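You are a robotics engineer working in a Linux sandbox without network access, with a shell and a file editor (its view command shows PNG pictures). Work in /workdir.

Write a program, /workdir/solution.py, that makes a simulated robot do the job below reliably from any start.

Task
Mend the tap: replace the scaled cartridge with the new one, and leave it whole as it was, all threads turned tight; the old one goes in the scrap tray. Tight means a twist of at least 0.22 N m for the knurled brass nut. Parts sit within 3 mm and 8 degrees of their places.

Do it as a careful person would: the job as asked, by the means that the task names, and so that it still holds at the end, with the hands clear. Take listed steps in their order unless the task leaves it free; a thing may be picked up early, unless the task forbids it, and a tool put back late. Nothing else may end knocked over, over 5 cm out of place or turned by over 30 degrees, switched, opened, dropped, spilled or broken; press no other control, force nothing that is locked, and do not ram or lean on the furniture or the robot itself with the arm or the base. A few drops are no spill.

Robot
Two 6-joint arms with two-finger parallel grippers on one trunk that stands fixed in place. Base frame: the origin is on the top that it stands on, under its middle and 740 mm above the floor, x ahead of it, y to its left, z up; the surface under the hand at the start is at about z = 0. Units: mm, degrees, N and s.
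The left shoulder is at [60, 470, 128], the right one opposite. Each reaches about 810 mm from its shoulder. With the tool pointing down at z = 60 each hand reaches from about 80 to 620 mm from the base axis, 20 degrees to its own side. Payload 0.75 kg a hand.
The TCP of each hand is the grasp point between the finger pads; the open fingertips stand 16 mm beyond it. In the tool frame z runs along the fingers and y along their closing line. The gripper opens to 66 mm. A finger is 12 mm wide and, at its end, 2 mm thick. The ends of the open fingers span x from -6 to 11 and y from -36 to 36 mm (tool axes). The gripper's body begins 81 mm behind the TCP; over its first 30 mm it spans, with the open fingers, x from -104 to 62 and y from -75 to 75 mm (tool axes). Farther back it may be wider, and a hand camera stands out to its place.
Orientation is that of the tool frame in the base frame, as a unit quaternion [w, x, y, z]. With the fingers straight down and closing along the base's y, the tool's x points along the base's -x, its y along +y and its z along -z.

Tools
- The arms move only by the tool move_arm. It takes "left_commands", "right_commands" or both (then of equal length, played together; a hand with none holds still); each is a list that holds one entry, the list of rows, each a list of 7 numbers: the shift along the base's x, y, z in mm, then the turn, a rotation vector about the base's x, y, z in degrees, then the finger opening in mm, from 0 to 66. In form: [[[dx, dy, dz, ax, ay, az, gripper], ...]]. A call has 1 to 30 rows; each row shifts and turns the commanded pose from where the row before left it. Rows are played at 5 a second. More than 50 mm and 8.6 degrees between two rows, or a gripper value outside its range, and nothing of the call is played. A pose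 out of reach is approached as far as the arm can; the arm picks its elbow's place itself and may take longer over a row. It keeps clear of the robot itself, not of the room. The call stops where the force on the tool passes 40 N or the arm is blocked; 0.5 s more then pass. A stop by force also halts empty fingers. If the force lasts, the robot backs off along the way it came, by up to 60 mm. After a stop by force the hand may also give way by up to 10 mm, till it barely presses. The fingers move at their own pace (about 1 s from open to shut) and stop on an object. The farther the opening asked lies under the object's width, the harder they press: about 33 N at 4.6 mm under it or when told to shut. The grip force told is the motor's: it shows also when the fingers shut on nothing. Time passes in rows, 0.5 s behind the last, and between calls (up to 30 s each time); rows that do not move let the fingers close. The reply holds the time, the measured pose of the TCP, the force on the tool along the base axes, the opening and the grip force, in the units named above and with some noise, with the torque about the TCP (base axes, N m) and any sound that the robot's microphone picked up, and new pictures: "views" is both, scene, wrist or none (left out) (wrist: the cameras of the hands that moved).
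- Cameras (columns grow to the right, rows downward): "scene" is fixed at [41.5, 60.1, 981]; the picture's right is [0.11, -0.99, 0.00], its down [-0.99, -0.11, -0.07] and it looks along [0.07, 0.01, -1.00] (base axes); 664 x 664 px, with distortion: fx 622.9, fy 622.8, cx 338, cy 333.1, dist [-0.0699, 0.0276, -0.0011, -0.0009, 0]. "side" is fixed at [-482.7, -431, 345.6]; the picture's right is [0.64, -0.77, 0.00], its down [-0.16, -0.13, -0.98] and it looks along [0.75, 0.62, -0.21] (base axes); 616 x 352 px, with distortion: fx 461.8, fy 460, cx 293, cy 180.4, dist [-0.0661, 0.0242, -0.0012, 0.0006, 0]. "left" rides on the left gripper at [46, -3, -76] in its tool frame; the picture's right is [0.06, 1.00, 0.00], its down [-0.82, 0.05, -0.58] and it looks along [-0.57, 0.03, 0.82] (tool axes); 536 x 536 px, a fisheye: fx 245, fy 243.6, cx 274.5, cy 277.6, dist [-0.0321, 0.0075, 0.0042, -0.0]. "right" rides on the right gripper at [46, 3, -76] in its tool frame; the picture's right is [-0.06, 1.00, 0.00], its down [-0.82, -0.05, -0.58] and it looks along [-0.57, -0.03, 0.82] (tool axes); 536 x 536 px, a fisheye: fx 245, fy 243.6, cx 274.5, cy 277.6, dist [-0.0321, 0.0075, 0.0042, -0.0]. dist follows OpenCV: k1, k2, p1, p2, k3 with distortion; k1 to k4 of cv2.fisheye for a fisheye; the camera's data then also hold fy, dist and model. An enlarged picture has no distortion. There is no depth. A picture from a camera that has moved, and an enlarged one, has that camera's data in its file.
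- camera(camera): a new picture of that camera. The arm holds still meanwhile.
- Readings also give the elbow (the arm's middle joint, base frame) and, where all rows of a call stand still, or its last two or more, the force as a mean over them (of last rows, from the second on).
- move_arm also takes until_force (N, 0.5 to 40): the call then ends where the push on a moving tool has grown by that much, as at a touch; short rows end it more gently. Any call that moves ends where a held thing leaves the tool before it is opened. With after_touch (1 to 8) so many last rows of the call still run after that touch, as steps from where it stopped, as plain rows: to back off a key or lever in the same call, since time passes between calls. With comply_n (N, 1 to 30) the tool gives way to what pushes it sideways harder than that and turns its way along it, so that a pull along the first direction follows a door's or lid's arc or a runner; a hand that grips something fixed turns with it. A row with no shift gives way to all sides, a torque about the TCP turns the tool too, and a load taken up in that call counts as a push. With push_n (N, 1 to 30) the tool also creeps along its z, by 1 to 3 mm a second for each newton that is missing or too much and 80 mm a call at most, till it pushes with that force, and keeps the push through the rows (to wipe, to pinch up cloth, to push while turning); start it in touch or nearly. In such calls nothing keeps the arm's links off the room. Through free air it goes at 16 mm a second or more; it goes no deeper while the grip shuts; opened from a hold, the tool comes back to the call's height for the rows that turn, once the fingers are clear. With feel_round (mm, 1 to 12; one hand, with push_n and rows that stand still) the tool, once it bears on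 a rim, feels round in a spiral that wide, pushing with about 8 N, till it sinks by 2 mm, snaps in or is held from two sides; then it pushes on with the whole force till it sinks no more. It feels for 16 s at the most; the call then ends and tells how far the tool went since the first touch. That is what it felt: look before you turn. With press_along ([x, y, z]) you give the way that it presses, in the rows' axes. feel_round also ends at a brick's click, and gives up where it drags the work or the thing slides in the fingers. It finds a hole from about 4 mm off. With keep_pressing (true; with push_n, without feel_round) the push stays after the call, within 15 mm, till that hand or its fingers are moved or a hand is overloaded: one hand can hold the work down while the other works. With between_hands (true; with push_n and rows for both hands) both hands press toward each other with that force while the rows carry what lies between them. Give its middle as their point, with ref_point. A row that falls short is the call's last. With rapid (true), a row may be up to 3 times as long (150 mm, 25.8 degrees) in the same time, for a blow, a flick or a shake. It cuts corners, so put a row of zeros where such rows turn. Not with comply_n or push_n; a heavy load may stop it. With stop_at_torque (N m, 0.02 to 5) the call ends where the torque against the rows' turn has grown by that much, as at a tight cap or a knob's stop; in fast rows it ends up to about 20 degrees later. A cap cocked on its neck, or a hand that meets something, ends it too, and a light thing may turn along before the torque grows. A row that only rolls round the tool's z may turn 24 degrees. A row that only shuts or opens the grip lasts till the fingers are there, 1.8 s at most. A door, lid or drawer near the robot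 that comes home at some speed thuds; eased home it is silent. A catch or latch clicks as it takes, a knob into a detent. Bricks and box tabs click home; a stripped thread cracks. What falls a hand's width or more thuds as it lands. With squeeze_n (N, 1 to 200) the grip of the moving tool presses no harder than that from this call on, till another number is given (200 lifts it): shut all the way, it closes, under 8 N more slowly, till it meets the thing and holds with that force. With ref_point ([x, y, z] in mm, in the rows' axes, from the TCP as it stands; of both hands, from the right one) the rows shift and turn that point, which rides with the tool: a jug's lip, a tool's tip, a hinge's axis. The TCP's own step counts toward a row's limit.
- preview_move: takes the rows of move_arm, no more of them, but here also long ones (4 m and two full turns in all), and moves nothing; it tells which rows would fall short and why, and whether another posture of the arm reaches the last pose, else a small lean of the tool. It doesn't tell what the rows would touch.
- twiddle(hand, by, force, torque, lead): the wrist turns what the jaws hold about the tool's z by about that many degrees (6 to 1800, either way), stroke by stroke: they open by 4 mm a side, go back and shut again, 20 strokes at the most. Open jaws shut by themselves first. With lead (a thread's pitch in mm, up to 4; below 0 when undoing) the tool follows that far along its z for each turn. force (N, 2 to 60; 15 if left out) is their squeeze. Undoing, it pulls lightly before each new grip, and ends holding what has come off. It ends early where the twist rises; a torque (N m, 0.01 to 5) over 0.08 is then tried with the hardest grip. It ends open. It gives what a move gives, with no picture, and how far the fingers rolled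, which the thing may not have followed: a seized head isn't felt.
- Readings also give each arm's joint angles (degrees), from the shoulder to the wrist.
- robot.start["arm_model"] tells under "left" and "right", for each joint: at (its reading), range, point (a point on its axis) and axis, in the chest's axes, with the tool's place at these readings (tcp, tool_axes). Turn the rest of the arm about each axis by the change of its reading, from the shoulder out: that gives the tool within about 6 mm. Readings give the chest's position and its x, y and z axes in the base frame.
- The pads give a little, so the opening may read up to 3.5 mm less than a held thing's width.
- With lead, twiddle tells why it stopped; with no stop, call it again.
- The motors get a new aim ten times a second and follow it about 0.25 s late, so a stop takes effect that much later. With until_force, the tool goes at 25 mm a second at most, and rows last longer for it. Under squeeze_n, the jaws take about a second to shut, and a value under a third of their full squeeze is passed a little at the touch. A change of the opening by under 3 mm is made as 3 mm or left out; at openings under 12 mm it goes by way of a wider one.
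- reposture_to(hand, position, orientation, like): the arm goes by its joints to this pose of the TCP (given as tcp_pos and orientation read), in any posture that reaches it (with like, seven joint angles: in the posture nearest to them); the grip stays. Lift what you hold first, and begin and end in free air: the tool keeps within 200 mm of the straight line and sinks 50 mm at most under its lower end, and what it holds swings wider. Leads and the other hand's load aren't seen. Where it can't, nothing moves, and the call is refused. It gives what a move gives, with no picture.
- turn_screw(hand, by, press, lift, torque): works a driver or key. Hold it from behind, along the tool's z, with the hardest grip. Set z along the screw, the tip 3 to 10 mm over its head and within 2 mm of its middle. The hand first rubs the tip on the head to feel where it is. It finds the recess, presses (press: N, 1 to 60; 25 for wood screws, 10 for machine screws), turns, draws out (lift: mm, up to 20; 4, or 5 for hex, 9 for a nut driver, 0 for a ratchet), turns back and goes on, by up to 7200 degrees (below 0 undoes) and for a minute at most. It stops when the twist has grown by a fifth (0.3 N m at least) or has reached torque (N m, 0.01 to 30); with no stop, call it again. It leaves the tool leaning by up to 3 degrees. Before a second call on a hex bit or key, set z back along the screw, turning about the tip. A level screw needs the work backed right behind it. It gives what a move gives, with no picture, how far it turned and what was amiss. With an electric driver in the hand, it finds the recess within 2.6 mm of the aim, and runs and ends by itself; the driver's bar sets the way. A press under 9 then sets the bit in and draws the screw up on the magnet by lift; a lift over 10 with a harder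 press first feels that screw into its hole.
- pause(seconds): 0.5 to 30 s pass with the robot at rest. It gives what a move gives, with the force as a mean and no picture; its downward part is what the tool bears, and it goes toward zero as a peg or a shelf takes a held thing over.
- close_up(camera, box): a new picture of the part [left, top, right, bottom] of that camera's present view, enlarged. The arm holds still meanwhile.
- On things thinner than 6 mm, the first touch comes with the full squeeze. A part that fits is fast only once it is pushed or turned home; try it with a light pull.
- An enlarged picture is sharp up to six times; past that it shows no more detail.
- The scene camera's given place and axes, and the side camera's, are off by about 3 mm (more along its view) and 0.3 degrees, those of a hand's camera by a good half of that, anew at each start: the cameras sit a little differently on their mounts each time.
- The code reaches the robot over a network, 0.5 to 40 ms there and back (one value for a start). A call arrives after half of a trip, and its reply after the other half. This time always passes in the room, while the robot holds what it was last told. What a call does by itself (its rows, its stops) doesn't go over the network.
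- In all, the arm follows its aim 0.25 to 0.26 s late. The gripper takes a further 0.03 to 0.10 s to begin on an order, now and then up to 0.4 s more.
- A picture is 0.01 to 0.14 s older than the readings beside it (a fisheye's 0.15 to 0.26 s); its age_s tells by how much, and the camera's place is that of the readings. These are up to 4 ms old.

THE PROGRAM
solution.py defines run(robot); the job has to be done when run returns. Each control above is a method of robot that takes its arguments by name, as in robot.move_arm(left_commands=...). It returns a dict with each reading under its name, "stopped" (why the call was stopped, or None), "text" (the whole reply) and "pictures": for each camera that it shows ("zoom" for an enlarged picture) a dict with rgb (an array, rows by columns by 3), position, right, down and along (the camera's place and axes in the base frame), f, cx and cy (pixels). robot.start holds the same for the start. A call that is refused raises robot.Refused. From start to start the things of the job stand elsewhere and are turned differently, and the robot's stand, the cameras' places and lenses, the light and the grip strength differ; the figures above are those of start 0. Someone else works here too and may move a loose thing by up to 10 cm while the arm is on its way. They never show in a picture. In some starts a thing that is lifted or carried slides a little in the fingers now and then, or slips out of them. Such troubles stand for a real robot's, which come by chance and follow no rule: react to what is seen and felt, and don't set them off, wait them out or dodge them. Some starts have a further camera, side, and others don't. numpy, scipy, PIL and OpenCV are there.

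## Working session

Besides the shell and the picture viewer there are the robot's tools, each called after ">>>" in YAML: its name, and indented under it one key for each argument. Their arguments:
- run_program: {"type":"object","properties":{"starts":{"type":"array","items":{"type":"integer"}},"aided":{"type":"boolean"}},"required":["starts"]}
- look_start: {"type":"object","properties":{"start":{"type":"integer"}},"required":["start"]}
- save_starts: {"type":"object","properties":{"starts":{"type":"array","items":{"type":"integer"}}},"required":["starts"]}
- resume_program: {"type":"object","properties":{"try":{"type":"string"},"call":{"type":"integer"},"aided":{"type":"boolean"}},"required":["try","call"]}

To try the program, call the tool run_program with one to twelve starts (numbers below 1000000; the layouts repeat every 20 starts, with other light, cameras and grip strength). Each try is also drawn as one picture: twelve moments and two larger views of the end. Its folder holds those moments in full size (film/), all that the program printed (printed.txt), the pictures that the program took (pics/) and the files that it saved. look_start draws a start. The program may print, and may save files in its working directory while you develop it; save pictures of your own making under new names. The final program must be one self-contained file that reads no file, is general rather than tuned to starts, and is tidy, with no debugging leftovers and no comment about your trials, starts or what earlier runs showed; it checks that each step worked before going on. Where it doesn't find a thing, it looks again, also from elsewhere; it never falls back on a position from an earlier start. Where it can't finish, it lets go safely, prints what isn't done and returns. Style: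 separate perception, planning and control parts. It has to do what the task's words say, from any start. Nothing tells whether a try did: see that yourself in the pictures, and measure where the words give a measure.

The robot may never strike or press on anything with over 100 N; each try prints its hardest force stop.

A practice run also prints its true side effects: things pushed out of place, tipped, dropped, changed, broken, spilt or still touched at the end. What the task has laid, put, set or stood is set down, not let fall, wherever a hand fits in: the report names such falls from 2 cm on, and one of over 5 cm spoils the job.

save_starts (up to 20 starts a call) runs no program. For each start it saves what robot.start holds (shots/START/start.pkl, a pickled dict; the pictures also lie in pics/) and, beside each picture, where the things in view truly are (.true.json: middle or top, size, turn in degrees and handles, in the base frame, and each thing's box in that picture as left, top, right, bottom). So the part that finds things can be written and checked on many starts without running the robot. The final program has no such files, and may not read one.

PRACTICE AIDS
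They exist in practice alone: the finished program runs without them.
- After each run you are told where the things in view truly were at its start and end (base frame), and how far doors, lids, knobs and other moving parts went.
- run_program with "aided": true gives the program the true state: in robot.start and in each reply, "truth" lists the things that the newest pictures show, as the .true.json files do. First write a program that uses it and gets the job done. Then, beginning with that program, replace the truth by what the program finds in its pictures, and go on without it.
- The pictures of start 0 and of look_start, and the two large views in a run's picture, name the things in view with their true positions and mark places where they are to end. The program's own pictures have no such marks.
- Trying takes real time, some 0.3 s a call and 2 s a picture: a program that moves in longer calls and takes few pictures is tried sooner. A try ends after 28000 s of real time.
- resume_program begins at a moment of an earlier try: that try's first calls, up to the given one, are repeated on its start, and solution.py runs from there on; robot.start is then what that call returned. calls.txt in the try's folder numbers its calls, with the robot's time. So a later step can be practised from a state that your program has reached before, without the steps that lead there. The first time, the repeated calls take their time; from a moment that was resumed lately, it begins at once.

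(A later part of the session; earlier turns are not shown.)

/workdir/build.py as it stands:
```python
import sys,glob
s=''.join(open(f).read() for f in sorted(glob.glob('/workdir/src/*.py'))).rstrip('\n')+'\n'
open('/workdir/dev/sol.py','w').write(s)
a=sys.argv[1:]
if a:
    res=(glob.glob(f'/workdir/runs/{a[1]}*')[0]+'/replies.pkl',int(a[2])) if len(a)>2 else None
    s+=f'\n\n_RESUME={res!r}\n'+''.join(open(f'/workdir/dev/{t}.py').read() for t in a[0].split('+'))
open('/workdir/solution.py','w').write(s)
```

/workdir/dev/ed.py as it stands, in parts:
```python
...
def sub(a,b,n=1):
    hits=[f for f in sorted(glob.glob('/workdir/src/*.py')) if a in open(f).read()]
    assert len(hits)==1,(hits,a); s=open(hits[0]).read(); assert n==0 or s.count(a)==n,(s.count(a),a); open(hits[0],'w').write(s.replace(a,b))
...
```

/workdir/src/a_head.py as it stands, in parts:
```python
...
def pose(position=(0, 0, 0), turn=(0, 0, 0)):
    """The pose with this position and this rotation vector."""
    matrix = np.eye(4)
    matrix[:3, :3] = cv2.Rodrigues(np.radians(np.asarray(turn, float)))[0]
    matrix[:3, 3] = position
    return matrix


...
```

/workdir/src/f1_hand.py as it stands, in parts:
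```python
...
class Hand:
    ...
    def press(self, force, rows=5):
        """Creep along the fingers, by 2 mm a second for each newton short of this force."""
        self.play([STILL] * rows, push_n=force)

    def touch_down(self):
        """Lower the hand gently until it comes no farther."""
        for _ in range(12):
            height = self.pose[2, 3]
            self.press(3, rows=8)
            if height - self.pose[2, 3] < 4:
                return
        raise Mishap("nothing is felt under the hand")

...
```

```bash
cd /workdir; cat src/g2_job.py; cat dev/dbg.py
```

```text
# ======================================================================================
# The job: handling things
# ======================================================================================

ATTEMPTS = 8
PITCH = 1.33  # of the nut's thread
TIGHT = 0.45  # N m as read, which takes in the friction of the wrist
TRAY_FLOOR = 4


class Mender:
    def __init__(self, robot):
        self.bench = Bench()
        self.crew = Crew(robot, self.bench)
        self.scout = Scout(robot, self.bench, self.crew)

    def steps(self):
        yield "find the things", self.scout.survey
        for part in COVERS:
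            yield f"take off the {part.name}", partial(self.take_off, part)
        yield "put the scaled cartridge into the scrap tray", self.scrap
        for part in (NEW_CARTRIDGE, *COVERS[::-1]):
            yield f"fit the {part.name}", partial(self.put_on, part)
        yield "move the hands clear", partial(self.crew.use, None)

    def attempt(self, step):
        """Do a step; after a mishap, put things in order and do it again."""
        for count in range(ATTEMPTS):
            try:
                if count:
                    self.recover()
                return step()
            except Mishap as mishap:
                print(f"  {mishap}")
        raise GiveUp("it went wrong again and again")

    def empty_hand(self):
        """Get the hand that is out empty and clear; tell which part has to be looked for."""
        hand, bench = self.crew.busy, self.bench
        if hand is None:
            return None
        part = hand.load
        if part and hand.opening > 4:
            if part not in bench.places:
                if bench.at_tap(hand.pose):
                    self.lift(hand, STEM_TOP)
                self.park(hand, hand.pose[:2, 3])
                return None
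            hand.touch_down()
        self.release(hand)
        hand.rise(max(min(hand.arm.ceiling(hand.pose[:2, 3]), 190) - hand.pose[2, 3], 0))
        return part

    def recover(self):
        part = self.empty_hand()
        if part:
            self.scout.find_lost(self.crew.busy, part)

    # Picking up and setting down

    def pick(self, hand, part, for_tap=False):
        """Take a part from the tap or from the table, and lift it clear."""
        bench, scout = self.bench, self.scout
        if not hand.arm.sightings:
            scout.calibrate(hand)
        fitted = part in bench.fitted
        screwed = fitted and part is NUT
        hand.width = min(part.width + 24, OPEN)
        if part is NEW_CARTRIDGE and for_tap and not fitted:
            scout.read_lug(hand)
        yaw = bench.stroke(hand.arm)[0] if screwed else bench.grip_yaw(hand.arm, part, for_tap)
        self.crew.travel(hand, bench.hover(part, yaw), least=120)
        if not fitted:
            scout.see_on_table(hand, part)
        elif not scout.see_on_tap(hand, part):
            raise Mishap(f"the {part.name} does not show on the tap")
        place = bench.places[part]
        if fitted and abs(place[2, 3] - part.seat) < 2.5:
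            place[2, 3] = part.seat
        if part.grip_yaws:
            yaw += wrap(yaw_of(place) - yaw, 90)
        goal = upright(*place[:2, 3], place[2, 3] + part.grip, yaw) @ DOWN
        hand.settle(bench.hover(part, yaw), within=2.5)
        hand.glide(upright(z=3) @ goal, pace=10)
        hand.settle(goal, within=1.2, upright_within=1.0)
        hand.load, hand.held = part, inverse(goal) @ place
        self.take_hold(hand)
        if screwed:
            self.unscrew(hand)
        if fitted and part is RING:
            self.leave_cartridge(hand)
        self.lift(hand, (NECK_TOP if part in CARTRIDGES else STEM_TOP) if fitted else 0)
        self.check_hold(hand)
        bench.take(part)

    def leave_cartridge(self, hand):
        """Raise the ring a little and make sure that the cartridge under it does not follow."""
        bench = self.bench
        hand.rise(8, pace=4)
        bench.places[RING] = hand.load_pose
        for part in bench.fitted.intersection(CARTRIDGES):
            if self.scout.see_on_tap(hand, part) and bench.places[part][2, 3] > part.seat + 4:
                bench.fit(part)
                raise Mishap("the fingers have caught the cartridge as well as the ring")

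    @staticmethod
    def lift(hand, over):
        """Raise the hand until its load is clear of this height."""
        height = max(over + 14 + hand.held[2, 3], hand.pose[2, 3])
        hand.glide(upright(*hand.pose[:2, 3], height, yaw_of(hand.pose)) @ DOWN, pace=8)

    def take_hold(self, hand):
        hand.set_fingers(SHUT)
        self.check_hold(hand)

    @staticmethod
    def check_hold(hand):
        if abs(hand.opening - hand.load.width) > 3:
            raise Mishap(f"the {hand.load.name} is not between the fingers as it should be")

    @staticmethod
    def release(hand):
        hand.play([np.array([0, 0, 2.5, 0, 0, 0])])
        hand.set_fingers(hand.opening + 20)
        hand.load = None

    def set_down(self, hand, xy, floor=0.0):
        """Stand the part that the hand holds at this place."""
        bench, part = self.bench, hand.load
        self.scout.see_load(hand)
        hand.glide(upright(*xy, floor + 12, yaw_of(hand.load_pose)) @ inverse(hand.held), pace=10)
        hand.touch_down()
        place = upright(*hand.load_pose[:2, 3], floor, yaw_of(hand.load_pose))
        self.release(hand)
        bench.places[part] = place
        hand.glide(bench.hover(part, yaw_of(hand.pose)))
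        self.scout.see_on_table(hand, part)

    def park(self, hand, near, others=()):
        """Stand the hand's load at a free place that the other hands given reach as well."""
        bench, part = self.bench, hand.load
        self.scout.refresh()
        xy = bench.free_spot([each.arm for each in (hand, *others)], part, near)
        twist = hand.arm.twist(hand.pose[:2, 3], yaw_of(hand.pose))
        yaw = bench.best_yaw(hand.arm, xy, part.grip, twist=twist, load=underside(part, hand.held))
        self.crew.travel(hand, upright(*xy, hand.held[2, 3] + 24, yaw) @ DOWN)
        self.set_down(hand, xy)

    def fetch(self, part, goal, for_tap=False):
        """Get a part into a hand that reaches the goal, by way of the table if need be."""
        crew, places = self.crew, self.bench.places
        takers, givers = crew.able(goal), crew.able(places[part])
        if not (takers and givers):
            raise GiveUp(f"the {part.name} or the place for it is out of reach")
        if not crew.able(places[part], goal):
            between = (places[part][:2, 3] + goal[:2, 3]) / 2
            self.pick(givers[0], part)
            self.park(givers[0], between, takers[:1])
        hand = next(iter(crew.able(places[part], goal)), takers[0])
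        self.pick(hand, part, for_tap)
        return hand

    # The nut

    def regrip(self, hand, yaw):
        """Open the fingers round the nut, turn the wrist to this yaw and take hold again."""
        hand.set_fingers(OPEN)
        arm, xy = hand.arm, hand.pose[:2, 3]
        hand.roll(arm.twist(xy, yaw_of(hand.pose)) - arm.twist(xy, yaw))
        middle = self.bench.seat(NUT, NUT.proud / 2 + NUT.grip)[:3, 3]
        hand.settle(upright(*middle, yaw) @ DOWN, within=1.3)
        self.take_hold(hand)

    def unscrew(self, hand):
        bench = self.bench
        low, high = bench.stroke(hand.arm)
        to_go = 360 * (NUT.seat + NUT.proud - bench.places[NUT][2, 3]) / PITCH + 60
        for stroke in range(20):
            if to_go < 0:
                height = hand.pose[2, 3]
                hand.rise(10, pace=4)
                if hand.pose[2, 3] - height > 6:
                    return
                hand.rise(-8, take_up=0)
            if stroke:
                self.regrip(hand, low)
            to_go -= hand.roll(low - high)
        raise Mishap("the nut does not come off")

    def screw(self, hand):
        low, high = self.bench.stroke(hand.arm)
        hand.roll(min(high - low, 150), pace=15, push_n=3)
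        self.bench.fit(NUT)
        for _ in range(24):
            self.regrip(hand, high)
            hand.roll(high - low, pace=10, stop_at_torque=0.15)
            if hand.reply["stopped"]:
                self.regrip(hand, high)
                for _ in range(20):
                    hand.play([np.r_[0, 0, 0, 3 * hand.roll_axis], STILL, STILL])
                    if -hand.torque > TIGHT:
                        return
        raise Mishap("the nut does not come tight")

    # The steps

    def take_off(self, part):
        if part in self.bench.fitted:
            tap = self.bench.places[TAP]
            hand = self.crew.nearest(tap)
            self.pick(hand, part)
            self.park(hand, tap[:2, 3])

    def scrap(self):
        bench, part = self.bench, OLD_CARTRIDGE
        if bench.in_tray(bench.places[part]):
            return
        self.scout.refresh()
        hand = self.fetch(part, bench.places[TRAY])
        for _ in range(4):
            known = bench.places[TRAY]
            yaw = bench.best_yaw(hand.arm, known[:2, 3], part.grip, {TRAY})
            self.crew.travel(hand, upright(*known[:2, 3], part.grip + 55, yaw) @ DOWN)
            place = self.scout.spot(hand.look(), TRAY, known[:2, 3], 130)
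            if place is None:
                raise Mishap("the scrap tray is not where it was")
            bench.places[TRAY] = place
            if distance(place, known) < 15:
                self.set_down(hand, place[:2, 3], TRAY_FLOOR)
                break
        if part not in bench.places or not bench.in_tray(bench.places[part]):
            raise Mishap("the scaled cartridge is not in the scrap tray")

    def line_up(self, hand):
        """Bring the hand's load upright over its seat, just short of where it may touch."""
        bench, part = self.bench, hand.load
        tap = bench.places[TAP]
        if part.grip_yaws:
            yaw = yaw_of(tap) - yaw_of(hand.load_pose) + yaw_of(hand.pose)
        elif part is NUT:
            yaw = bench.stroke(hand.arm)[1]
        else:
            yaws = np.arange(-180, 180, 10.0)
            yaw = yaws[bench.merit_at_tap(hand.arm, part, yaws).argmax()]
        over = NECK_TOP if part in CARTRIDGES else STEM_TOP
        self.crew.travel(hand, upright(*tap[:2, 3], over + 18 + part.grip, yaw) @ DOWN)
        view = self.scout.see_load(hand)
        if view is None or not firmly_held(part, hand.held):
            raise Mishap(f"the {part.name} has shifted in the fingers")
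        self.scout.sight_tap(hand, view, tap, spread(1, 1, 1.5, 0.3, 0.3, 0.5), tap)
        turn = 0 if part.grip_yaws else yaw_of(hand.load_pose) - yaw_of(tap)
        goal = bench.seat(part) @ upright(yaw=turn) @ inverse(hand.held)
        hand.settle(upright(z=over + 10 - part.seat) @ goal, within=1.5, lever=part.grip)
        hand.glide(upright(z=part.entry + 5) @ goal, pace=6)
        hand.settle(upright(z=part.entry + 4) @ goal, within=0.8, lever=part.grip)

    def feel_in(self, hand):
        """Lower the load onto the tap, working it in where it catches."""
        part = hand.load
        depth = part.seat + part.proud + 4
        for count in range(5):
            if count:
                hand.stir(swing=8 if part.grip_yaws and count > 1 else 0)
            hand.touch_down()
            if count and hand.load_pose[2, 3] > depth:
                self.scout.see_load(hand)
            if hand.load_pose[2, 3] < depth:
                return
        raise Mishap(f"the {part.name} does not go in")

    @staticmethod
    def snap_home(hand):
        for force in (8, 14, 19, 24, 29, 30):
            if not hand.snapped:
                hand.press(force)
        hand.press(1)
        if not hand.snapped:
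            raise Mishap(f"the {hand.load.name} does not snap home")

    def put_on(self, part):
        bench = self.bench
        hand = self.fetch(part, bench.places[TAP], for_tap=True)
        self.line_up(hand)
        hand.snapped = False
        self.feel_in(hand)
        if part is NUT:
            self.screw(hand)
        elif part.proud:
            self.snap_home(hand)
        self.release(hand)
        bench.fit(part)
        hand.glide(bench.hover(part, yaw_of(hand.pose)))
        if not self.scout.see_on_tap(hand, part) or bench.places[part][2, 3] > part.seat + 2.8:
            raise Mishap(f"the {part.name} does not sit as it should")
        bench.fit(part)


def run(robot):
    mender = Mender(robot)
    steps = list(mender.steps())
    for index, (name, step) in enumerate(steps):
        print(name)
        try:
            mender.attempt(step)
        except (GiveUp, robot.Refused) as reason:
            print(f"Stopped: {reason}. Not done: {'; '.join(name for name, _ in steps[index:])}.")
            with suppress(Mishap, GiveUp, robot.Refused):
                mender.empty_hand()
                mender.crew.use(None)
            return
    print("The tap is mended.")
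import pickle as _pk, os as _os, time as _time, sys as _sys
np.set_printoptions(precision=1,suppress=True,linewidth=170)
_N={}; _LOG=[]; _ST={'robot':None,'truth':None,'t':0,'calls':0,'n':0}
for _k,_v in list(globals().items()):
    if isinstance(_v,Part): _N[id(_v.shape)]=_v.name
    elif isinstance(_v,Shape): _N[id(_v)]=_k
def _overlay(view,shape,placed,hid,txt):
    im=(255*(view.rgb[...,::-1]/255.)**.8).astype(np.uint8).copy()
    if shape is not None and placed is not None:
        tc=inverse(view.pose)@placed; P=shape.outline(inverse(tc)[:3,3],[(o,inverse(w)@placed) for o,w in hid])[0]; L=carry(tc,P); L=L[view.shows(L)]
        for u in view.pixels(L): cv2.circle(im,tuple(np.round(u*8).astype(int).tolist()),9,(255,0,255),-1,cv2.LINE_AA,3)
    elif placed is not None:
        u=view.pixels(carry(inverse(view.pose),placed[:3,3])); cv2.circle(im,tuple(np.clip(u,-999,999).astype(int).tolist()),8,(255,0,255),1)
    cv2.putText(im,txt,(4,40),0,.7,(0,255,255),2); _os.makedirs('dbg',exist_ok=True); cv2.imwrite(f"dbg/{_ST['n']:03d}.jpg",im); _ST['n']+=1
def _vd(view): return dict(rgb=cv2.imencode('.png',view.rgb)[1],**{k:v for k,v in view.__dict__.items() if k not in('rgb','smooth','chroma','shares')})
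def _tr(name):
    key={'new cartridge':'cartridge','scaled cartridge':'scaled','dome cover':'dome'}.get(name,name)
    for t in _ST['truth'] or []:
        if 'centre' in t and (t['name']==key if key=='cartridge' else key in t['name'] and key!='tap'): return f" true {t['centre'][:2]} z{t['foot_top_z'][0]} y{t['yaw']} t{t['tilt']}"
    return ''
def _p(M): return f"{M[:3,3]} y{yaw_of(M):.1f} t{tilt_of(M):.1f}"
_match=match
def match(view,shape,guess,cov,hiders=()):
    m=_match(view,shape,guess,cov,hiders); name=_N.get(id(shape),'tap')
    print(f"   #{_ST['n']} t{_ST['t']:.0f} match {name} s{m.support:.2f} {_p(m.pose)} d{six(inverse(guess)@m.pose)}{_tr(name)}")
    _LOG.append(dict(n=_ST['n'],kind='match',name=name,view=_vd(view),guess=guess,cov=cov,pose=m.pose,support=m.support,hiders=[(_N.get(id(s)),p) for s,p in hiders],truth=_ST['truth'],by=_sys._getframe(1).f_code.co_name))
    _overlay(view,shape,m.pose,hiders,f"{name} {m.support:.2f}"); return m
_search=search
def search(view,thing,centre,reach,*a,**k):
    s,p=_search(view,thing,centre,reach,*a,**k)
    print(f"   #{_ST['n']} t{_ST['t']:.0f} search {thing.name} ({view.lens},{reach}) s{s:.2f} {p is not None and _p(p)}{_tr(thing.name)}")
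    _LOG.append(dict(n=_ST['n'],kind='search',name=thing.name,view=_vd(view),centre=centre,reach=reach,pose=p,score=s,truth=_ST['truth']))
    _overlay(view,None,p,(),f"{thing.name} {s:.2f}"); return s,p
_lug=find_lug
def find_lug(view,placed):
    r=_lug(view,placed); print(f"   lug {r is not None and yaw_of(r):.0f}{_tr('new cartridge')}"); return r
_cal=Arm.calibrate
def _calibrate(self,view,seen,tap,dev):
    p=_cal(self,view,seen,tap,dev); r,into,w=self.sightings[-1]
    res=[carry(into@inverse(self.forward(r+self.offsets)@self.mount)@p,[0,0,110])-[0,0,110] for r,into,w in self.sightings]
    print('   cal',self.offsets,six(inverse(self.given_mount)@self.finger_mount)[:3],six(inverse(self.finger_mount)@self.mount)[:3],_p(p),'res',res[-1],f'{np.abs(res).max():.1f}'); return p
Arm.calibrate=_calibrate
def _wrap(cls,name):
    f=getattr(cls,name)
    def g(self,*a,**k):
        c=_ST['calls']
        try: return f(self,*a,**k)
        finally:
            ex=f" under {(self.pose@self.held)[:3,3]}" if self.load else ''
            if name=='settle': ex=f" miss {step_between(self.pose,a[0])}"
            print(f"    c{_ST['calls']} {name}{[round(float(x),1) for x in a if np.isscalar(x)] or ''} x{_ST['calls']-c} {self.pose[:3,3]} y{yaw_of(self.pose):.0f} o{self.opening} M{-self.torque:.2f}{ex}")
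    setattr(cls,name,g)
for _n in('settle','touch_down','stir','roll','set_fingers'): _wrap(Hand,_n)
def _pack(rep):
    rep=dict(rep); rep['pictures']={k:{**p,'rgb':cv2.imencode('.png',p['rgb'])[1]} for k,p in (rep.get('pictures') or {}).items()}; return rep
def _unpack(rep):
    rep=dict(rep); rep['pictures']={k:{**p,'rgb':cv2.imdecode(p['rgb'],1)} for k,p in rep['pictures'].items()}; return rep
_REC=[]
class _Robot:
    def __init__(s,r):
        s.r=r; s.start=r.start; s.Refused=r.Refused; s.old=[]; s.f=open('trace.txt','w',buffering=1)
        if _RESUME:
            s.old=_pk.load(open(_RESUME[0],'rb'))[:_RESUME[1]+1]; s.start=_unpack(s.old[0][1])
            if s.old[-1][0]=='move_arm': s.old[-1]=('move_arm',_pack({**s.old[-1][1],**r.start,'pictures':{}}))
        _REC.append(('start',_pack(s.start)))
    def __getattr__(s,n):
        def f(**k):
            _ST['calls']+=1; c=_ST['calls']
            if c<len(s.old):
                assert s.old[c][0]==n,(c,n,s.old[c][0]); rep=_unpack(s.old[c][1])
            else: rep=getattr(s.r,n)(**k)
            _REC.append((n,_pack(rep))); _ST['t']=rep.get('time',_ST['t'])
            if rep.get('pictures'): _ST['truth']=rep.get('truth')
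            o={a:b for a,b in k.items() if 'commands' not in a}
            for h in('left','right'):
                if h+'_commands' in k:
                    R=np.array(k[h+'_commands'][0]); print(f"c{c} t{_ST['t']} {h[0]} n{len(R)} {R.sum(0)[:6]} w{R[-1,6]:.0f} {o or ''} -> {np.array(rep[h+'_tcp_pos'])} F{np.array(rep[h+'_wrist_force'])} Mz{rep[h+'_wrist_torque'][2]} o{rep[h+'_opening']} {rep.get('stopped') or ''} {rep.get('heard') or ''}",file=s.f)
            if rep.get('stopped') or rep.get('heard'): print(f"    c{c} t{_ST['t']} !! {rep.get('stopped')} / {rep.get('heard')}",o)
            return rep
        return f
_run=run
def run(robot):
    out=_sys.stdout; _sys.stdout=open('log.txt','w',buffering=1)
    try: _run(_Robot(robot))
    except Exception:
        import traceback; traceback.print_exc(file=_sys.stdout)
    finally:
        _sys.stdout=out; _pk.dump(_LOG,open('log.pkl','wb')); _pk.dump(_REC,open('replies.pkl','wb'))
        L=open('log.txt').read().splitlines(); S=[l for l in L if not l.startswith('   ') and (l.startswith(' ') or not l.startswith(('take','fit','put','find','move')))]
        print('\n'.join(S[-12:]))
```

```bash
cd /workdir/dev; cat ed.py; python - <<'E'
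from ed import *
sub('''        for _ in range(12):
            height = self.pose[2, 3]
            self.press(3, rows=8)
            if height - self.pose[2, 3] < 4:
                return''','''        for count in range(12):
            height = self.pose[2, 3]
            self.press(3, rows=8)
            if count and height - self.pose[2, 3] < 3:
                return''')
E
cd ..; python build.py dbg
```

```text
import glob
def sub(a,b,n=1):
    hits=[f for f in sorted(glob.glob('/workdir/src/*.py')) if a in open(f).read()]
    assert len(hits)==1,(hits,a); s=open(hits[0]).read(); assert n==0 or s.count(a)==n,(s.count(a),a); open(hits[0],'w').write(s.replace(a,b))
def redo(start,end,new):
    """replace from `start` up to (not including) the next `end`"""
    hits=[f for f in sorted(glob.glob('/workdir/src/*.py')) if start in open(f).read()]
    assert len(hits)==1,(hits,start); s=open(hits[0]).read(); assert s.count(start)==1,start; i=s.index(start); j=s.index(end,i+len(start)) if end else len(s); open(hits[0],'w').write(s[:i]+new+s[j:])
```

>>> run_program:
  starts: [0,1,2,3,5,6]
  aided: true

```text
start 0: the program ran to its end; ended at 585 s after 376 calls; force stops 0; side effects: none; picture: runs/031_start0/film.png
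truly, at the start (base frame, mm): cartridge middle [201.0, -24.0, 43.0], turned 81.0 degrees; chrome dome cover middle [121.0, 50.0, 87.0], turned -180.0 degrees; chrome tap lever middle [121.0, 82.0, 135.0], turned -180.0 degrees; scrap tray top [183.0, -117.0, 4.0], turned -2.0 degrees; tap leaflet middle [416.0, 16.0, 133.0], turned -100.0 degrees; scrap tray middle [183.0, -117.0, 15.0], turned -2.0 degrees
truly, at the end (base frame, mm): cartridge middle [121.0, 48.0, 91.0], turned 180.0 degrees; chrome dome cover middle [121.0, 50.0, 87.0], turned -179.0 degrees; chrome tap lever middle [120.0, 82.0, 135.0], turned -179.0 degrees; scaled cartridge middle [182.0, -120.0, 47.0], turned 160.0 degrees; scrap tray top [183.0, -117.0, 4.0], turned -2.0 degrees
  the nut is not between the fingers as it should be
The tap is mended.

start 1: the program ran to its end; ended at 592 s after 366 calls; force stops 0; side effects: none; picture: runs/031_start1/film.png
truly, at the start (base frame, mm): cartridge middle [251.0, -23.0, 43.0], turned 18.0 degrees; chrome dome cover middle [121.0, 0.0, 87.0], turned -180.0 degrees; chrome tap lever middle [121.0, 32.0, 135.0], turned -180.0 degrees; scrap tray top [68.0, -247.0, 4.0], turned -55.0 degrees; tap leaflet middle [428.0, 90.0, 133.0], turned -96.0 degrees; scrap tray middle [68.0, -247.0, 15.0], turned -55.0 degrees
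truly, at the end (base frame, mm): cartridge middle [121.0, -2.0, 91.0], turned -180.0 degrees; chrome dome cover middle [121.0, 0.0, 87.0], turned 180.0 degrees; chrome tap lever middle [121.0, 32.0, 135.0], turned -180.0 degrees; scaled cartridge middle [72.0, -249.0, 47.0], turned 180.0 degrees; scrap tray top [68.0, -247.0, 4.0], turned -55.0 degrees; scrap tray middle [68.0, -247.0, 15.0], turned -55.0 degrees
The tap is mended.

start 2: the program ran to its end; ended at 629 s after 419 calls; force stops 0; side effects: none; picture: runs/031_start2/film.png
truly, at the start (base frame, mm): cartridge middle [120.0, -122.0, 43.0], turned -86.0 degrees; chrome dome cover middle [271.0, 50.0, 87.0], turned -180.0 degrees; chrome tap lever middle [271.0, 82.0, 135.0], turned -180.0 degrees; scrap tray top [248.0, -272.0, 4.0], turned -91.0 degrees; scrap tray middle [248.0, -272.0, 15.0], turned -91.0 degrees; tap leaflet middle [577.0, 22.0, 133.0], turned -102.0 degrees
truly, at the end (base frame, mm): cartridge middle [271.0, 49.0, 91.0], turned 179.0 degrees; chrome dome cover middle [271.0, 50.0, 87.0], turned 179.0 degrees; chrome tap lever middle [271.0, 82.0, 135.0], turned -180.0 degrees; scaled cartridge middle [245.0, -275.0, 47.0], turned 140.0 degrees; scrap tray top [248.0, -272.0, 4.0], turned -91.0 degrees; scrap tray middle [248.0, -272.0, 15.0], turned -91.0 degrees
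The tap is mended.

start 3: the program ran to its end; ended at 732 s after 461 calls; force stops 0; side effects: none; picture: runs/031_start3/film.png
truly, at the start (base frame, mm): cartridge middle [189.0, -22.0, 43.0], turned 65.0 degrees; chrome dome cover middle [221.0, 100.0, 87.0], turned -180.0 degrees; chrome tap lever middle [221.0, 132.0, 135.0], turned 180.0 degrees; scrap tray top [258.0, -172.0, 4.0], turned -111.0 degrees; tap leaflet middle [522.0, 313.0, 133.0], turned -108.0 degrees; scrap tray middle [258.0, -172.0, 15.0], turned -111.0 degrees
truly, at the end (base frame, mm): cartridge middle [221.0, 99.0, 91.0], turned 179.0 degrees; chrome dome cover middle [221.0, 100.0, 87.0], turned 173.0 degrees; chrome tap lever middle [221.0, 132.0, 135.0], turned 180.0 degrees; scaled cartridge middle [256.0, -177.0, 47.0], turned 148.0 degrees; scrap tray top [258.0, -172.0, 4.0], turned -111.0 degrees; tap leaflet middle [522.0, 313.0, 133.0], turned -108.0 degrees; scrap tray middle [258.0, -172.0, 15.0], turned -111.0 degrees
  the dome cover does not go in
  the dome cover does not go in
The tap is mended.

start 5: the program ran to its end; ended at 571 s after 360 calls; force stops 0; side effects: none; picture: runs/031_start5/film.png
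truly, at the start (base frame, mm): cartridge middle [119.0, -29.0, 43.0], turned -45.0 degrees; chrome dome cover middle [271.0, 100.0, 87.0], turned -180.0 degrees; chrome tap lever middle [271.0, 132.0, 135.0], turned 180.0 degrees; scrap tray top [377.0, -146.0, 4.0], turned -125.0 degrees; tap leaflet middle [488.0, 309.0, 133.0], turned -99.0 degrees; scrap tray middle [377.0, -146.0, 15.0], turned -125.0 degrees
truly, at the end (base frame, mm): cartridge middle [271.0, 99.0, 91.0], turned 178.0 degrees; chrome dome cover middle [271.0, 100.0, 87.0], turned 179.0 degrees; chrome tap lever middle [271.0, 132.0, 135.0], turned -180.0 degrees; scaled cartridge middle [373.0, -154.0, 47.0], turned 130.0 degrees; scrap tray top [377.0, -146.0, 4.0], turned -125.0 degrees; tap leaflet middle [488.0, 309.0, 133.0], turned -99.0 degrees
The tap is mended.

start 6: the program ran to its end; ended at 167 s after 92 calls; force stops 0; side effects: none; picture: runs/031_start6/film.png
truly, at the start (base frame, mm): cartridge middle [158.0, -1.0, 43.0], turned -128.0 degrees; chrome dome cover middle [121.0, 100.0, 87.0], turned -180.0 degrees; chrome tap lever middle [121.0, 132.0, 135.0], turned 180.0 degrees; scrap tray top [123.0, -162.0, 4.0], turned -89.0 degrees; tap leaflet middle [460.0, 332.0, 133.0], turned -69.0 degrees
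truly, at the end (base frame, mm): cartridge middle [158.0, -1.0, 43.0], turned -128.0 degrees; chrome dome cover middle [121.0, 100.0, 87.0], turned -180.0 degrees; chrome tap lever middle [121.0, 132.0, 135.0], turned 180.0 degrees; scrap tray top [123.0, -162.0, 4.0], turned -89.0 degrees; tap leaflet middle [460.0, 332.0, 133.0], turned -69.0 degrees
solution.py:910: RuntimeWarning: invalid value encountered in matmul
  yield upright(*xy, z, self.best_yaw(arm, xy, z, self.fitted, twist=twist)) @ DOWN
  there is no way to that place
  there is no way to that place
  there is no way to that place
  there is no way to that place
  there is no way to that place
  there is no way to that place
  there is no way to that place
  there is no way to that place
Stopped: it went wrong again and again. Not done: find the things; take off the lever; take off the dome cover; take off the nut; take off the ring; put the scaled cartridge into the scrap tray; fit the new cartridge; fit the ring; fit the nut; fit the dome cover; fit the lever; move the hands clear.
```

```bash
cd /workdir/runs; head -40 031_start6/log.txt; echo; grep -n -B14 -A14 "not between" 031_start0/log.txt | cut -c1-220
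```

```text
find the things
   #0 t3 search leaflet (radial,330) s0.93 [367.3 297.3   0. ] y-69.0 t0.0 true [460.0, 332.0] z0.0 y-69.0 t0
   #1 t3 search tap (radial,420) s0.78 [120. 100.   0.] y-0.0 t0.0
   #2 t3 search scrap tray (radial,420) s0.98 [ 125.  -161.3    0. ] y92.0 t0.0
   #3 t3 search new cartridge (radial,420) s0.79 [157.6   0.    0. ] y-0.0 t0.0 true [158.0, -1.0] z0.0 y-128.0 t0
   #4 t14 match FINGERS s0.85 [ 2.5  0.2 -1.5] y-0.1 t0.0 d[ 2.5  0.2 -1.5 -0.   0.  -0.1]
   #5 t14 search tap (fisheye,80) s0.58 [124. 120.   0.] y-0.0 t0.0
   #6 t14 match BOARD s0.63 [124.6 119.   -6.1] y0.0 t4.0 d[ 0.6 -1.  -6.1  4.   0.8  0.1]
   #7 t14 match tap s0.65 [124.7 118.6  -8. ] y-0.1 t2.7 d[ 0.1 -0.6 -1.9 -1.4 -0.1 -0.1]
   cal [ 1.1 -0.6  0.  -0.3 -2.1 -0.2] [-0.2  1.2  2.6] [-0. -0.  0.] [121.8 100.    0. ] y-1.4 t0.0 res [-0.  0.  0.] 0.0
  there is no way to that place
    c12 set_fingers[86.0] x1 [ 97.3 222.  249.7] y-81 o66.0 M0.01
   #8 t23 search leaflet (radial,330) s0.93 [367.3 297.3   0. ] y-69.0 t0.0 true [460.0, 332.0] z0.0 y-69.0 t0
   #9 t23 search tap (radial,420) s0.78 [120. 100.   0.] y-0.0 t0.0
   #10 t23 search scrap tray (radial,420) s0.98 [ 125.  -161.3    0. ] y92.0 t0.0
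   #11 t23 search new cartridge (radial,420) s0.79 [157.6   0.    0. ] y-0.0 t0.0 true [158.0, -1.0] z0.0 y-128.0 t0
   #12 t34 match tap s0.64 [121.7  99.7  -0.1] y-1.4 t0.1 d[ 1.7 -0.3 -0.1 -0.1 -0.1 -1.4]
   cal [ 1.2 -0.5 -0.1 -0.2 -2.1  0.1] [-0.2  1.2  2.6] [-0. -0.  0.] [121.8  99.7   0. ] y-1.1 t0.0 res [0.1 0.1 0.1] 0.1
  there is no way to that place
    c23 set_fingers[86.0] x1 [ 99.5 226.3 250.6] y-79 o66.0 M0.10
   #13 t43 search leaflet (radial,330) s0.93 [367.3 297.3   0. ] y-69.0 t0.0 true [460.0, 332.0] z0.0 y-69.0 t0
   #14 t43 search tap (radial,420) s0.78 [120. 100.   0.] y-0.0 t0.0
   #15 t43 search scrap tray (radial,420) s0.99 [ 125.  -161.3    0. ] y92.0 t0.0
   #16 t43 search new cartridge (radial,420) s0.79 [157.6   0.    0. ] y-0.0 t0.0 true [158.0, -1.0] z0.0 y-128.0 t0
   #17 t54 match tap s0.66 [121.1  98.4   0.1] y-1.3 t0.1 d[ 1.1 -1.6  0.1 -0.1 -0.  -1.3]
   cal [ 1.5 -0.4 -0.1 -0.3 -2.   1.4] [-0.2  1.2  2.6] [ 0. -0.  0.] [122.1  99.3   0. ] y-0.3 t0.0 res [ 0.5  0.8 -0. ] 0.8
  there is no way to that place
    c34 set_fingers[86.0] x1 [ 96.6 226.7 250.6] y-79 o66.0 M0.04
   #18 t62 search leaflet (radial,330) s0.93 [367.3 297.3   0. ] y-69.0 t0.0 true [460.0, 332.0] z0.0 y-69.0 t0
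   #19 t62 search tap (radial,420) s0.78 [120. 100.   0.] y-0.0 t0.0
   #20 t62 search scrap tray (radial,420) s0.98 [ 125.  -161.3    0. ] y92.0 t0.0
   #21 t62 search new cartridge (radial,420) s0.79 [157.6   0.    0. ] y-0.0 t0.0 true [158.0, -1.0] z0.0 y-128.0 t0
   #22 t74 match tap s0.66 [122.6  99.3   0.6] y-0.1 t0.3 d[ 2.6 -0.7  0.6 -0.2 -0.2 -0.1]
   cal [ 1.3 -0.7  0.1 -0.2 -1.9  0.7] [-0.2  1.2  2.6] [ 0.  -0.   0.1] [121.6 101.1   0. ] y-0.7 t0.0 res [-0.1 -0.2 -0.4] 0.9
  there is no way to that place
    c45 set_fingers[86.0] x1 [102.4 231.8 251.4] y-80 o66.0 M0.08
   #23 t81 search leaflet (radial,330) s0.93 [367.3 297.3   0. ] y-69.0 t0.0 true [460.0, 332.0] z0.0 y-69.0 t0
   #24 t81 search tap (radial,420) s0.78 [120. 100.   0.] y-0.0 t0.0
   #25 t81 search scrap tray (radial,420) s0.98 [ 125.  -161.3    0. ] y92.0 t0.0
   #26 t81 search new cartridge (radial,420) s0.79 [157.6   1.4   0. ] y-0.0 t0.0 true [158.0, -1.0] z0.0 y-128.0 t0

76-    c95 settle x2 [119.5  50.1 100.1] y-127 o66.1 M-0.08 miss [ 0.9 -0.4  0.9  0.1 -0.2  0.1]
77-    c96 set_fingers[0.0] x1 [120.4  50.5 100.2] y-127 o45.4 M-0.09 under [120.4  50.5  73.2]
78-    c97 roll[-180.0] x1 [115.5  47.7 107.9] y52 o45.4 M-0.06 under [115.4  48.4  80.9]
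79-    c100 set_fingers[66.0] x1 [117.4  47.5 112.6] y53 o66.1 M-0.02 under [117.2  48.4  85.6]
80-    c101 roll[179.8] x1 [118.3  50.1 111.8] y-126 o66.1 M0.03 under [117.9  51.4  84.8]
81-    c104 settle x3 [120.2  51.  101.2] y-127 o66.1 M-0.07 miss [ 0.2 -1.3 -0.2 -0.5  0.  -0.3]
82-    c105 set_fingers[0.0] x1 [120.5  50.9 101.7] y-126 o45.4 M-0.04 under [120.6  51.1  74.7]
83-    c106 roll[-180.0] x1 [116.   47.2 110.8] y53 o45.4 M-0.06 under [116.   48.4  83.8]
84-    c109 set_fingers[66.0] x1 [117.7  46.4 114.3] y53 o66.1 M-0.03 under [117.7  47.6  87.3]
85-    c110 roll[179.9] x1 [118.2  48.1 112.6] y-126 o66.1 M0.06 under [118.2  49.6  85.6]
86-    c112 settle x2 [119.7  48.8  99.9] y-127 o66.1 M-0.07 miss [ 0.7  0.9  1.1  0.3  0.2 -0.2]
87-    c113 set_fingers[0.0] x1 [119.7  49.6 100. ] y-126 o45.4 M0.12 under [119.7  49.5  73. ]
88-    c114 t171.8 !! stopped in row 8 (left hand): the held thing left the tool; the commanded pose is now the measured one / None {}
89-    c114 roll[-180.0] x1 [ 86.9  44.7 105.8] y24 o0.0 M0.04 under [86.1 45.2 78.8]
90:  the nut is not between the fingers as it should be
91-    c118 set_fingers[20.0] x1 [ 90.9  43.4 176.6] y24 o20.0 M-0.04 under [ 91.1  43.5 149.6]
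92-   #24 t179 match nut s0.72 [119.4  50.5  76.2] y0.0 t0.1 d[-1.   0.8  4.2 -0.   0.1  0. ] true [121.0, 50.0] z76.0 y156.0 t0
93-   #25 t185 match nut s0.87 [120.3  49.4  76. ] y0.0 t0.1 d[ 0.8 -1.1 -0.3 -0.1  0.   0. ] true [121.0, 50.0] z76.0 y156.0 t0
94-    c125 settle x2 [120.1  49.1 162.5] y-127 o65.7 M-0.05 miss [ 0.2  0.2  5.5 -0.1  0.1 -0.1]
95-    c127 settle x1 [120.7  49.6 102.3] y-127 o65.7 M-0.02 miss [-0.4 -0.2  0.6  0.  -0.3 -0. ]
96-    c128 set_fingers[0.0] x1 [120.   50.  101.2] y-127 o46.6 M0.10 under [119.8  50.1  74.2]
97-    c129 roll[-180.0] x1 [119.4  47.6 102.1] y53 o46.6 M-0.04 under [118.9  48.8  75.1]
98-   #26 t198 search scrap tray (radial,130) s0.97 [ 183.7 -113.7    0. ] y-0.0 t0.0 true [183.0, -117.0] z0.0 y-2.0 t0
99-   #27 t198 search new cartridge (radial,130) s0.40 [201. -21.   0.] y-0.0 t0.0 true [201.0, -24.0] z0.0 y81.0 t0
100-   #28 t203 match nut s0.83 [257.  302.9  34.6] y-142.9 t0.5 d[-1.8 -4.4  1.6 -1.   0.5 -0. ] true [257.0, 303.0] z34.0 y4.0 t1
101-    c137 touch_down x2 [260.4 297.4  25.5] y90 o45.4 M0.03 under [259.1 301.5   0.1]
102-    c139 set_fingers[65.4] x1 [259.  298.7  25.6] y90 o65.3 M0.02 under [257.6 303.    0.2]
103-   #29 t212 search nut (None,25) s0.78 [260.5 301.5   0. ] y-0.0 t0.0 true [260.0, 302.0] z0.0 y4.0 t0
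104-   #30 t212 match nut s0.80 [259.3 302.9   0.4] y-143.0 t0.2 d[ 0.2 -1.8  0.4 -0.2  0.   0. ] true [260.0, 302.0] z0.0 y4.0 t0
```

```bash
cd /workdir/runs; sed -n '/^fit the dome/,/^fit the lever/p' 031_start3/log.txt | cut -c1-200
```

```text
fit the dome cover
   #80 t461 search dome cover (None,25) s0.79 [298.3 282.   -0.3] y-0.0 t0.0 true [303.0, 281.0] z0.0 y-150.0 t0
   #81 t461 match dome cover s0.81 [299.9 280.5  -1.3] y30.3 t0.1 d[ 0.6 -2.1 -1.   0.1 -0.   0. ] true [303.0, 281.0] z0.0 y-150.0 t0
    c304 settle x1 [299.  279.7  90.5] y-40 o65.8 M-0.03 miss [ 0.9  0.7  0.1 -0.1 -0.3  0.2]
    c315 settle x10 [296.9 281.7  39.8] y-39 o65.8 M0.05 miss [ 3.  -1.2  0.8  0.  -0.3 -0.3]
    c316 set_fingers[0.0] x1 [297.1 281.5  39.9] y-39 o52.1 M-0.00 under [296.8 281.5  -2.1]
   #82 t480 match dome cover s0.84 [222.6  94.1 151.3] y-0.2 t0.3 d[ 0.3 -2.6  2.2  0.  -0.2 -0. ] true [225.0, 96.0] z151.0 y179.0 t0
   #83 t480 match tap s0.74 [218.7  98.2   1. ] y-0.2 t0.2 d[-0.1  0.4  1.   0.2  0.1 -0.5]
   cal [-0.3  0.6 -0.6 -0.1  2.4  1.6] [ 0.5 -1.5 -1.3] [-1.  -0.2 -0.2] [218.8  97.8   0. ] y0.3 t0.0 res [-0.1  0.1 -0.9] 0.9
    c321 settle x2 [218.5 100.6 183.9] y-70 o52.1 M-0.07 miss [ 0.1 -0.2 -0.1  0.3 -0.1 -0. ]
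    c325 settle x3 [219.   99.9 149.5] y-70 o52.1 M-0.03 miss [-0.4  0.5 -1.6 -0.2  0.2 -0.1]
    c327 touch_down x2 [220.   95.1 143.2] y-70 o52.1 M-0.02 under [220.6  92.1 103.4]
    c328 stir x1 [217.6  98.2 129.4] y-70 o52.1 M0.02 under [217.9  95.9  89.6]
    c330 touch_down x2 [217.9  96.9 126.1] y-70 o51.8 M-0.05 under [218.3  94.5  86.2]
   #84 t501 match dome cover s0.82 [217.9  98.9  86.3] y-0.3 t10.3 d[-1.5  4.9  0.4  9.9  3.1 -0. ] true [222.0, 96.0] z81.0 y178.0 t10
    c332 stir x1 [217.8  97.2 125.4] y-70 o51.8 M-0.09 under [216.8  99.7  85.9]
    c334 touch_down x2 [217.8  97.2 125. ] y-70 o51.8 M-0.04 under [216.8  99.7  85.5]
   #85 t512 match dome cover s0.82 [217.9  99.   85.1] y-0.4 t9.9 d[ 0.  -0.1  0.  -0.3 -0.1  0. ] true [222.0, 96.0] z80.0 y178.0 t10
    c336 stir x1 [217.8  97.2 124.3] y-70 o51.8 M-0.06 under [216.8  99.5  84.8]
    c338 touch_down x2 [217.8  97.2 123.9] y-70 o51.8 M-0.07 under [216.8  99.5  84.4]
   #86 t523 match dome cover s0.81 [218.   99.1  84.3] y-0.4 t9.6 d[ 0.  -0.2  0.  -0.5 -0.1  0. ] true [222.0, 97.0] z79.0 y177.0 t10
    c340 stir x1 [217.7  97.5 123.1] y-70 o51.8 M-0.07 under [216.7  99.6  83.5]
    c342 touch_down x2 [217.7  97.5 122.7] y-70 o51.8 M-0.04 under [216.7  99.6  83.1]
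   #87 t534 match dome cover s0.82 [217.9  99.1  82.9] y-0.3 t9.1 d[ 0.1 -0.2  0.  -0.5 -0.1  0. ] true [222.0, 97.0] z78.0 y177.0 t9
  the dome cover does not go in
   #88 t536 search scrap tray (radial,130) s0.62 [ 264.3 -157.7    0. ] y72.0 t0.0 true [258.0, -172.0] z0.0 y-111.0 t0
   #89 t540 match dome cover s0.80 [300.  281.2  31.1] y30.3 t7.9 d[-0.  -0.2  0.1 -0.4 -0.1  0. ] true [307.0, 279.0] z27.0 y-152.0 t8
    c351 touch_down x3 [300.1 280.2  39.2] y-40 o51.8 M0.02 under [303.4 276.6  -0. ]
    c353 set_fingers[71.8] x1 [298.9 281.1  39.1] y-40 o65.8 M-0.02 under [302.  277.5  -0.2]
   #90 t552 search dome cover (None,25) s0.77 [302.  279.4   0. ] y-0.0 t0.0 true [307.0, 278.0] z0.0 y-152.0 t0
   #91 t552 match dome cover s0.80 [303.6 277.5  -0.2] y30.5 t0.3 d[ 0.4 -2.4 -0.2  0.3  0.2  0. ] true [307.0, 278.0] z0.0 y-152.0 t0
   #92 t553 search dome cover (None,25) s0.78 [302.2 278.9  -0.2] y-0.0 t0.0 true [307.0, 278.0] z0.0 y-152.0 t0
   #93 t553 match dome cover s0.80 [303.3 277.6  -1.4] y30.5 t0.1 d[ 0.3 -1.7 -1.3  0.1  0.1  0. ] true [307.0, 278.0] z0.0 y-152.0 t0
    c357 settle x0 [304.8 277.8  92.4] y-39 o65.8 M0.00 miss [-1.5 -0.2 -1.8  0.3  0.1 -0.1]
    c360 settle x2 [304.  277.6  39.5] y-40 o65.8 M0.02 miss [-0.7  0.   1.1 -0.3  0.2  0.1]
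    c361 set_fingers[0.0] x1 [304.2 277.3  39.6] y-40 o52.1 M0.06 under [304.3 277.6  -2.4]
   #94 t564 match dome cover s0.83 [224.2  99.7 151. ] y0.2 t0.3 d[-1.2  0.3  2.2 -0.   0.3  0. ] true [227.0, 101.0] z151.0 y177.0 t0
   #95 t564 match tap s0.71 [218.7  97.8   0.5] y0.3 t0.1 d[-0.1 -0.   0.5  0.1 -0.   0. ]
   cal [-0.3  0.6 -0.6 -0.1  2.4  1.6] [ 0.5 -1.5 -1.3] [-1.  -0.2 -0.2] [218.8  97.8   0. ] y0.3 t0.0 res [ 0.1  0.2 -0.5] 0.9
    c365 settle x1 [219.5  96.3 184.5] y-70 o52.1 M-0.08 miss [ 0.3  1.1 -0.7  0.2 -0.   0.2]
    c376 settle x10 [219.1  98.3 147.1] y-70 o52.1 M0.05 miss [ 0.7 -0.9  0.7 -1.  -0.3 -0.3]
    c378 touch_down x2 [220.8  94.2 143.6] y-70 o52.1 M-0.01 under [220.   94.3 103.8]
    c379 stir x1 [218.   95.6 127.5] y-70 o52.1 M0.08 under [216.9  96.1  87.8]
    c381 touch_down x2 [218.7  94.8 122.3] y-70 o51.8 M0.02 under [217.7  95.1  82.5]
   #96 t591 match dome cover s0.83 [218.   99.   82.4] y0.4 t8.0 d[-0.8  4.   0.2  8.   1.8  0. ] true [222.0, 97.0] z78.0 y176.0 t8
    c383 stir x1 [218.6  95.3 118.3] y-70 o51.8 M-0.11 under [216.7  99.7  78.7]
    c385 touch_down x2 [218.6  95.3 117.9] y-70 o51.8 M-0.05 under [216.7  99.7  78.3]
   #97 t602 match dome cover s0.82 [218.   99.3  78.3] y0.2 t8.2 d[ 0.  -0.   0.  -0.1  0.   0. ] true [222.0, 97.0] z74.0 y176.0 t8
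    c387 stir x1 [218.5  95.5 116.8] y-70 o51.8 M-0.02 under [216.6  99.9  77.2]
    c389 touch_down x2 [218.5  95.5 116.4] y-70 o51.8 M-0.04 under [216.7  99.9  76.9]
   #98 t612 match dome cover s0.82 [218.1  99.2  76.7] y0.4 t7.6 d[ 0.1 -0.3 -0.  -0.6 -0.2  0. ] true [222.0, 98.0] z72.0 y176.0 t8
    c391 stir x1 [218.6  95.7 115.3] y-70 o51.8 M-0.03 under [216.9  99.9  75.7]
    c393 touch_down x2 [218.6  95.7 114.9] y-70 o51.8 M-0.03 under [216.8  99.9  75.3]
   #99 t623 match dome cover s0.83 [217.9  99.6  75. ] y0.5 t7.2 d[ 0.1 -0.3  0.  -0.6 -0.1  0. ] true [222.0, 98.0] z71.0 y175.0 t7
  the dome cover does not go in
   #100 t626 search scrap tray (radial,130) s0.62 [ 264.3 -157.7    0. ] y72.0 t0.0 true [258.0, -172.0] z0.0 y-111.0 t0
   #101 t630 match dome cover s0.81 [296.3 285.4  29.8] y29.7 t5.8 d[-0.1  0.   0.1 -0.2  0.   0. ] true [302.0, 284.0] z27.0 y-155.0 t6
    c402 touch_down x3 [302.8 275.8  39.6] y-40 o51.8 M0.03 under [303.1 274.2  -0.2]
    c404 set_fingers[71.8] x1 [302.4 276.2  39.5] y-40 o65.8 M-0.01 under [302.7 274.6  -0.3]
   #102 t642 search dome cover (None,25) s0.77 [301.7 277.    0. ] y-0.0 t0.0 true [307.0, 276.0] z0.0 y-155.0 t0
   #103 t642 match dome cover s0.80 [303.5 275.3  -0.2] y30.0 t0.2 d[ 0.6 -2.4 -0.2  0.2  0.1  0. ] true [307.0, 276.0] z0.0 y-155.0 t0
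   #104 t643 search dome cover (None,25) s0.78 [302.1 276.7  -0.2] y-0.0 t0.0 true [307.0, 276.0] z0.0 y-155.0 t0
   #105 t643 match dome cover s0.80 [303.6 275.3  -2. ] y30.0 t0.1 d[ 0.7 -2.  -1.9  0.1  0.   0. ] true [307.0, 276.0] z0.0 y-155.0 t0
    c408 settle x0 [303.7 273.9  90.7] y-40 o65.8 M-0.02 miss [-0.   1.4 -0.7  0.5  0.1 -0.1]
    c410 settle x1 [303.7 275.7  39.5] y-40 o65.8 M-0.01 miss [-0.1 -0.4  0.5 -0.1  0.1 -0.1]
    c411 set_fingers[0.0] x1 [303.1 276.   39.1] y-40 o51.8 M0.00 under [303.  276.2  -2.9]
   #106 t653 match dome cover s0.85 [218.8  94.6 151. ] y-0.3 t0.5 d[-0.9 -0.1  2.8  0.1  0.2  0. ] true [221.0, 97.0] z150.0 y174.0 t0
   #107 t653 match tap s0.69 [218.7  97.7   0.6] y0.2 t0.1 d[-0.  -0.1  0.6  0.1 -0.  -0. ]
   cal [-0.4  0.6 -0.6 -0.1  2.4  1.6] [ 0.5 -1.5 -1.3] [-1.  -0.2 -0.2] [218.8  97.8   0. ] y0.3 t0.0 res [ 0.   0.2 -0.5] 0.9
    c416 settle x2 [221.5  98.2 183.1] y-70 o51.8 M0.04 miss [-2.  -0.3  0.2 -0.2 -0.5 -0.1]
    c418 settle x1 [219.8  98.5 146.7] y-70 o51.8 M-0.06 miss [-0.2 -0.6  0.6  0.2  0.4  0.1]
    c426 touch_down x8 [218.4  97.2 102. ] y-70 o51.4 M-0.05 under [217.7  97.2  62.7]
    c429 t679.5 !! None / snap {'push_n': 19}
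    c432 set_fingers[71.4] x1 [218.1  98.3  97.2] y-70 o65.5 M0.01 under [217.4  98.5  58. ]
   #108 t685 match dome cover s0.84 [218.5  98.1  57.8] y0.3 t0.1 d[-0.3  0.3 -0.2  0.   0.1  0. ] true [221.0, 100.0] z58.0 y173.0 t0
fit the lever
```

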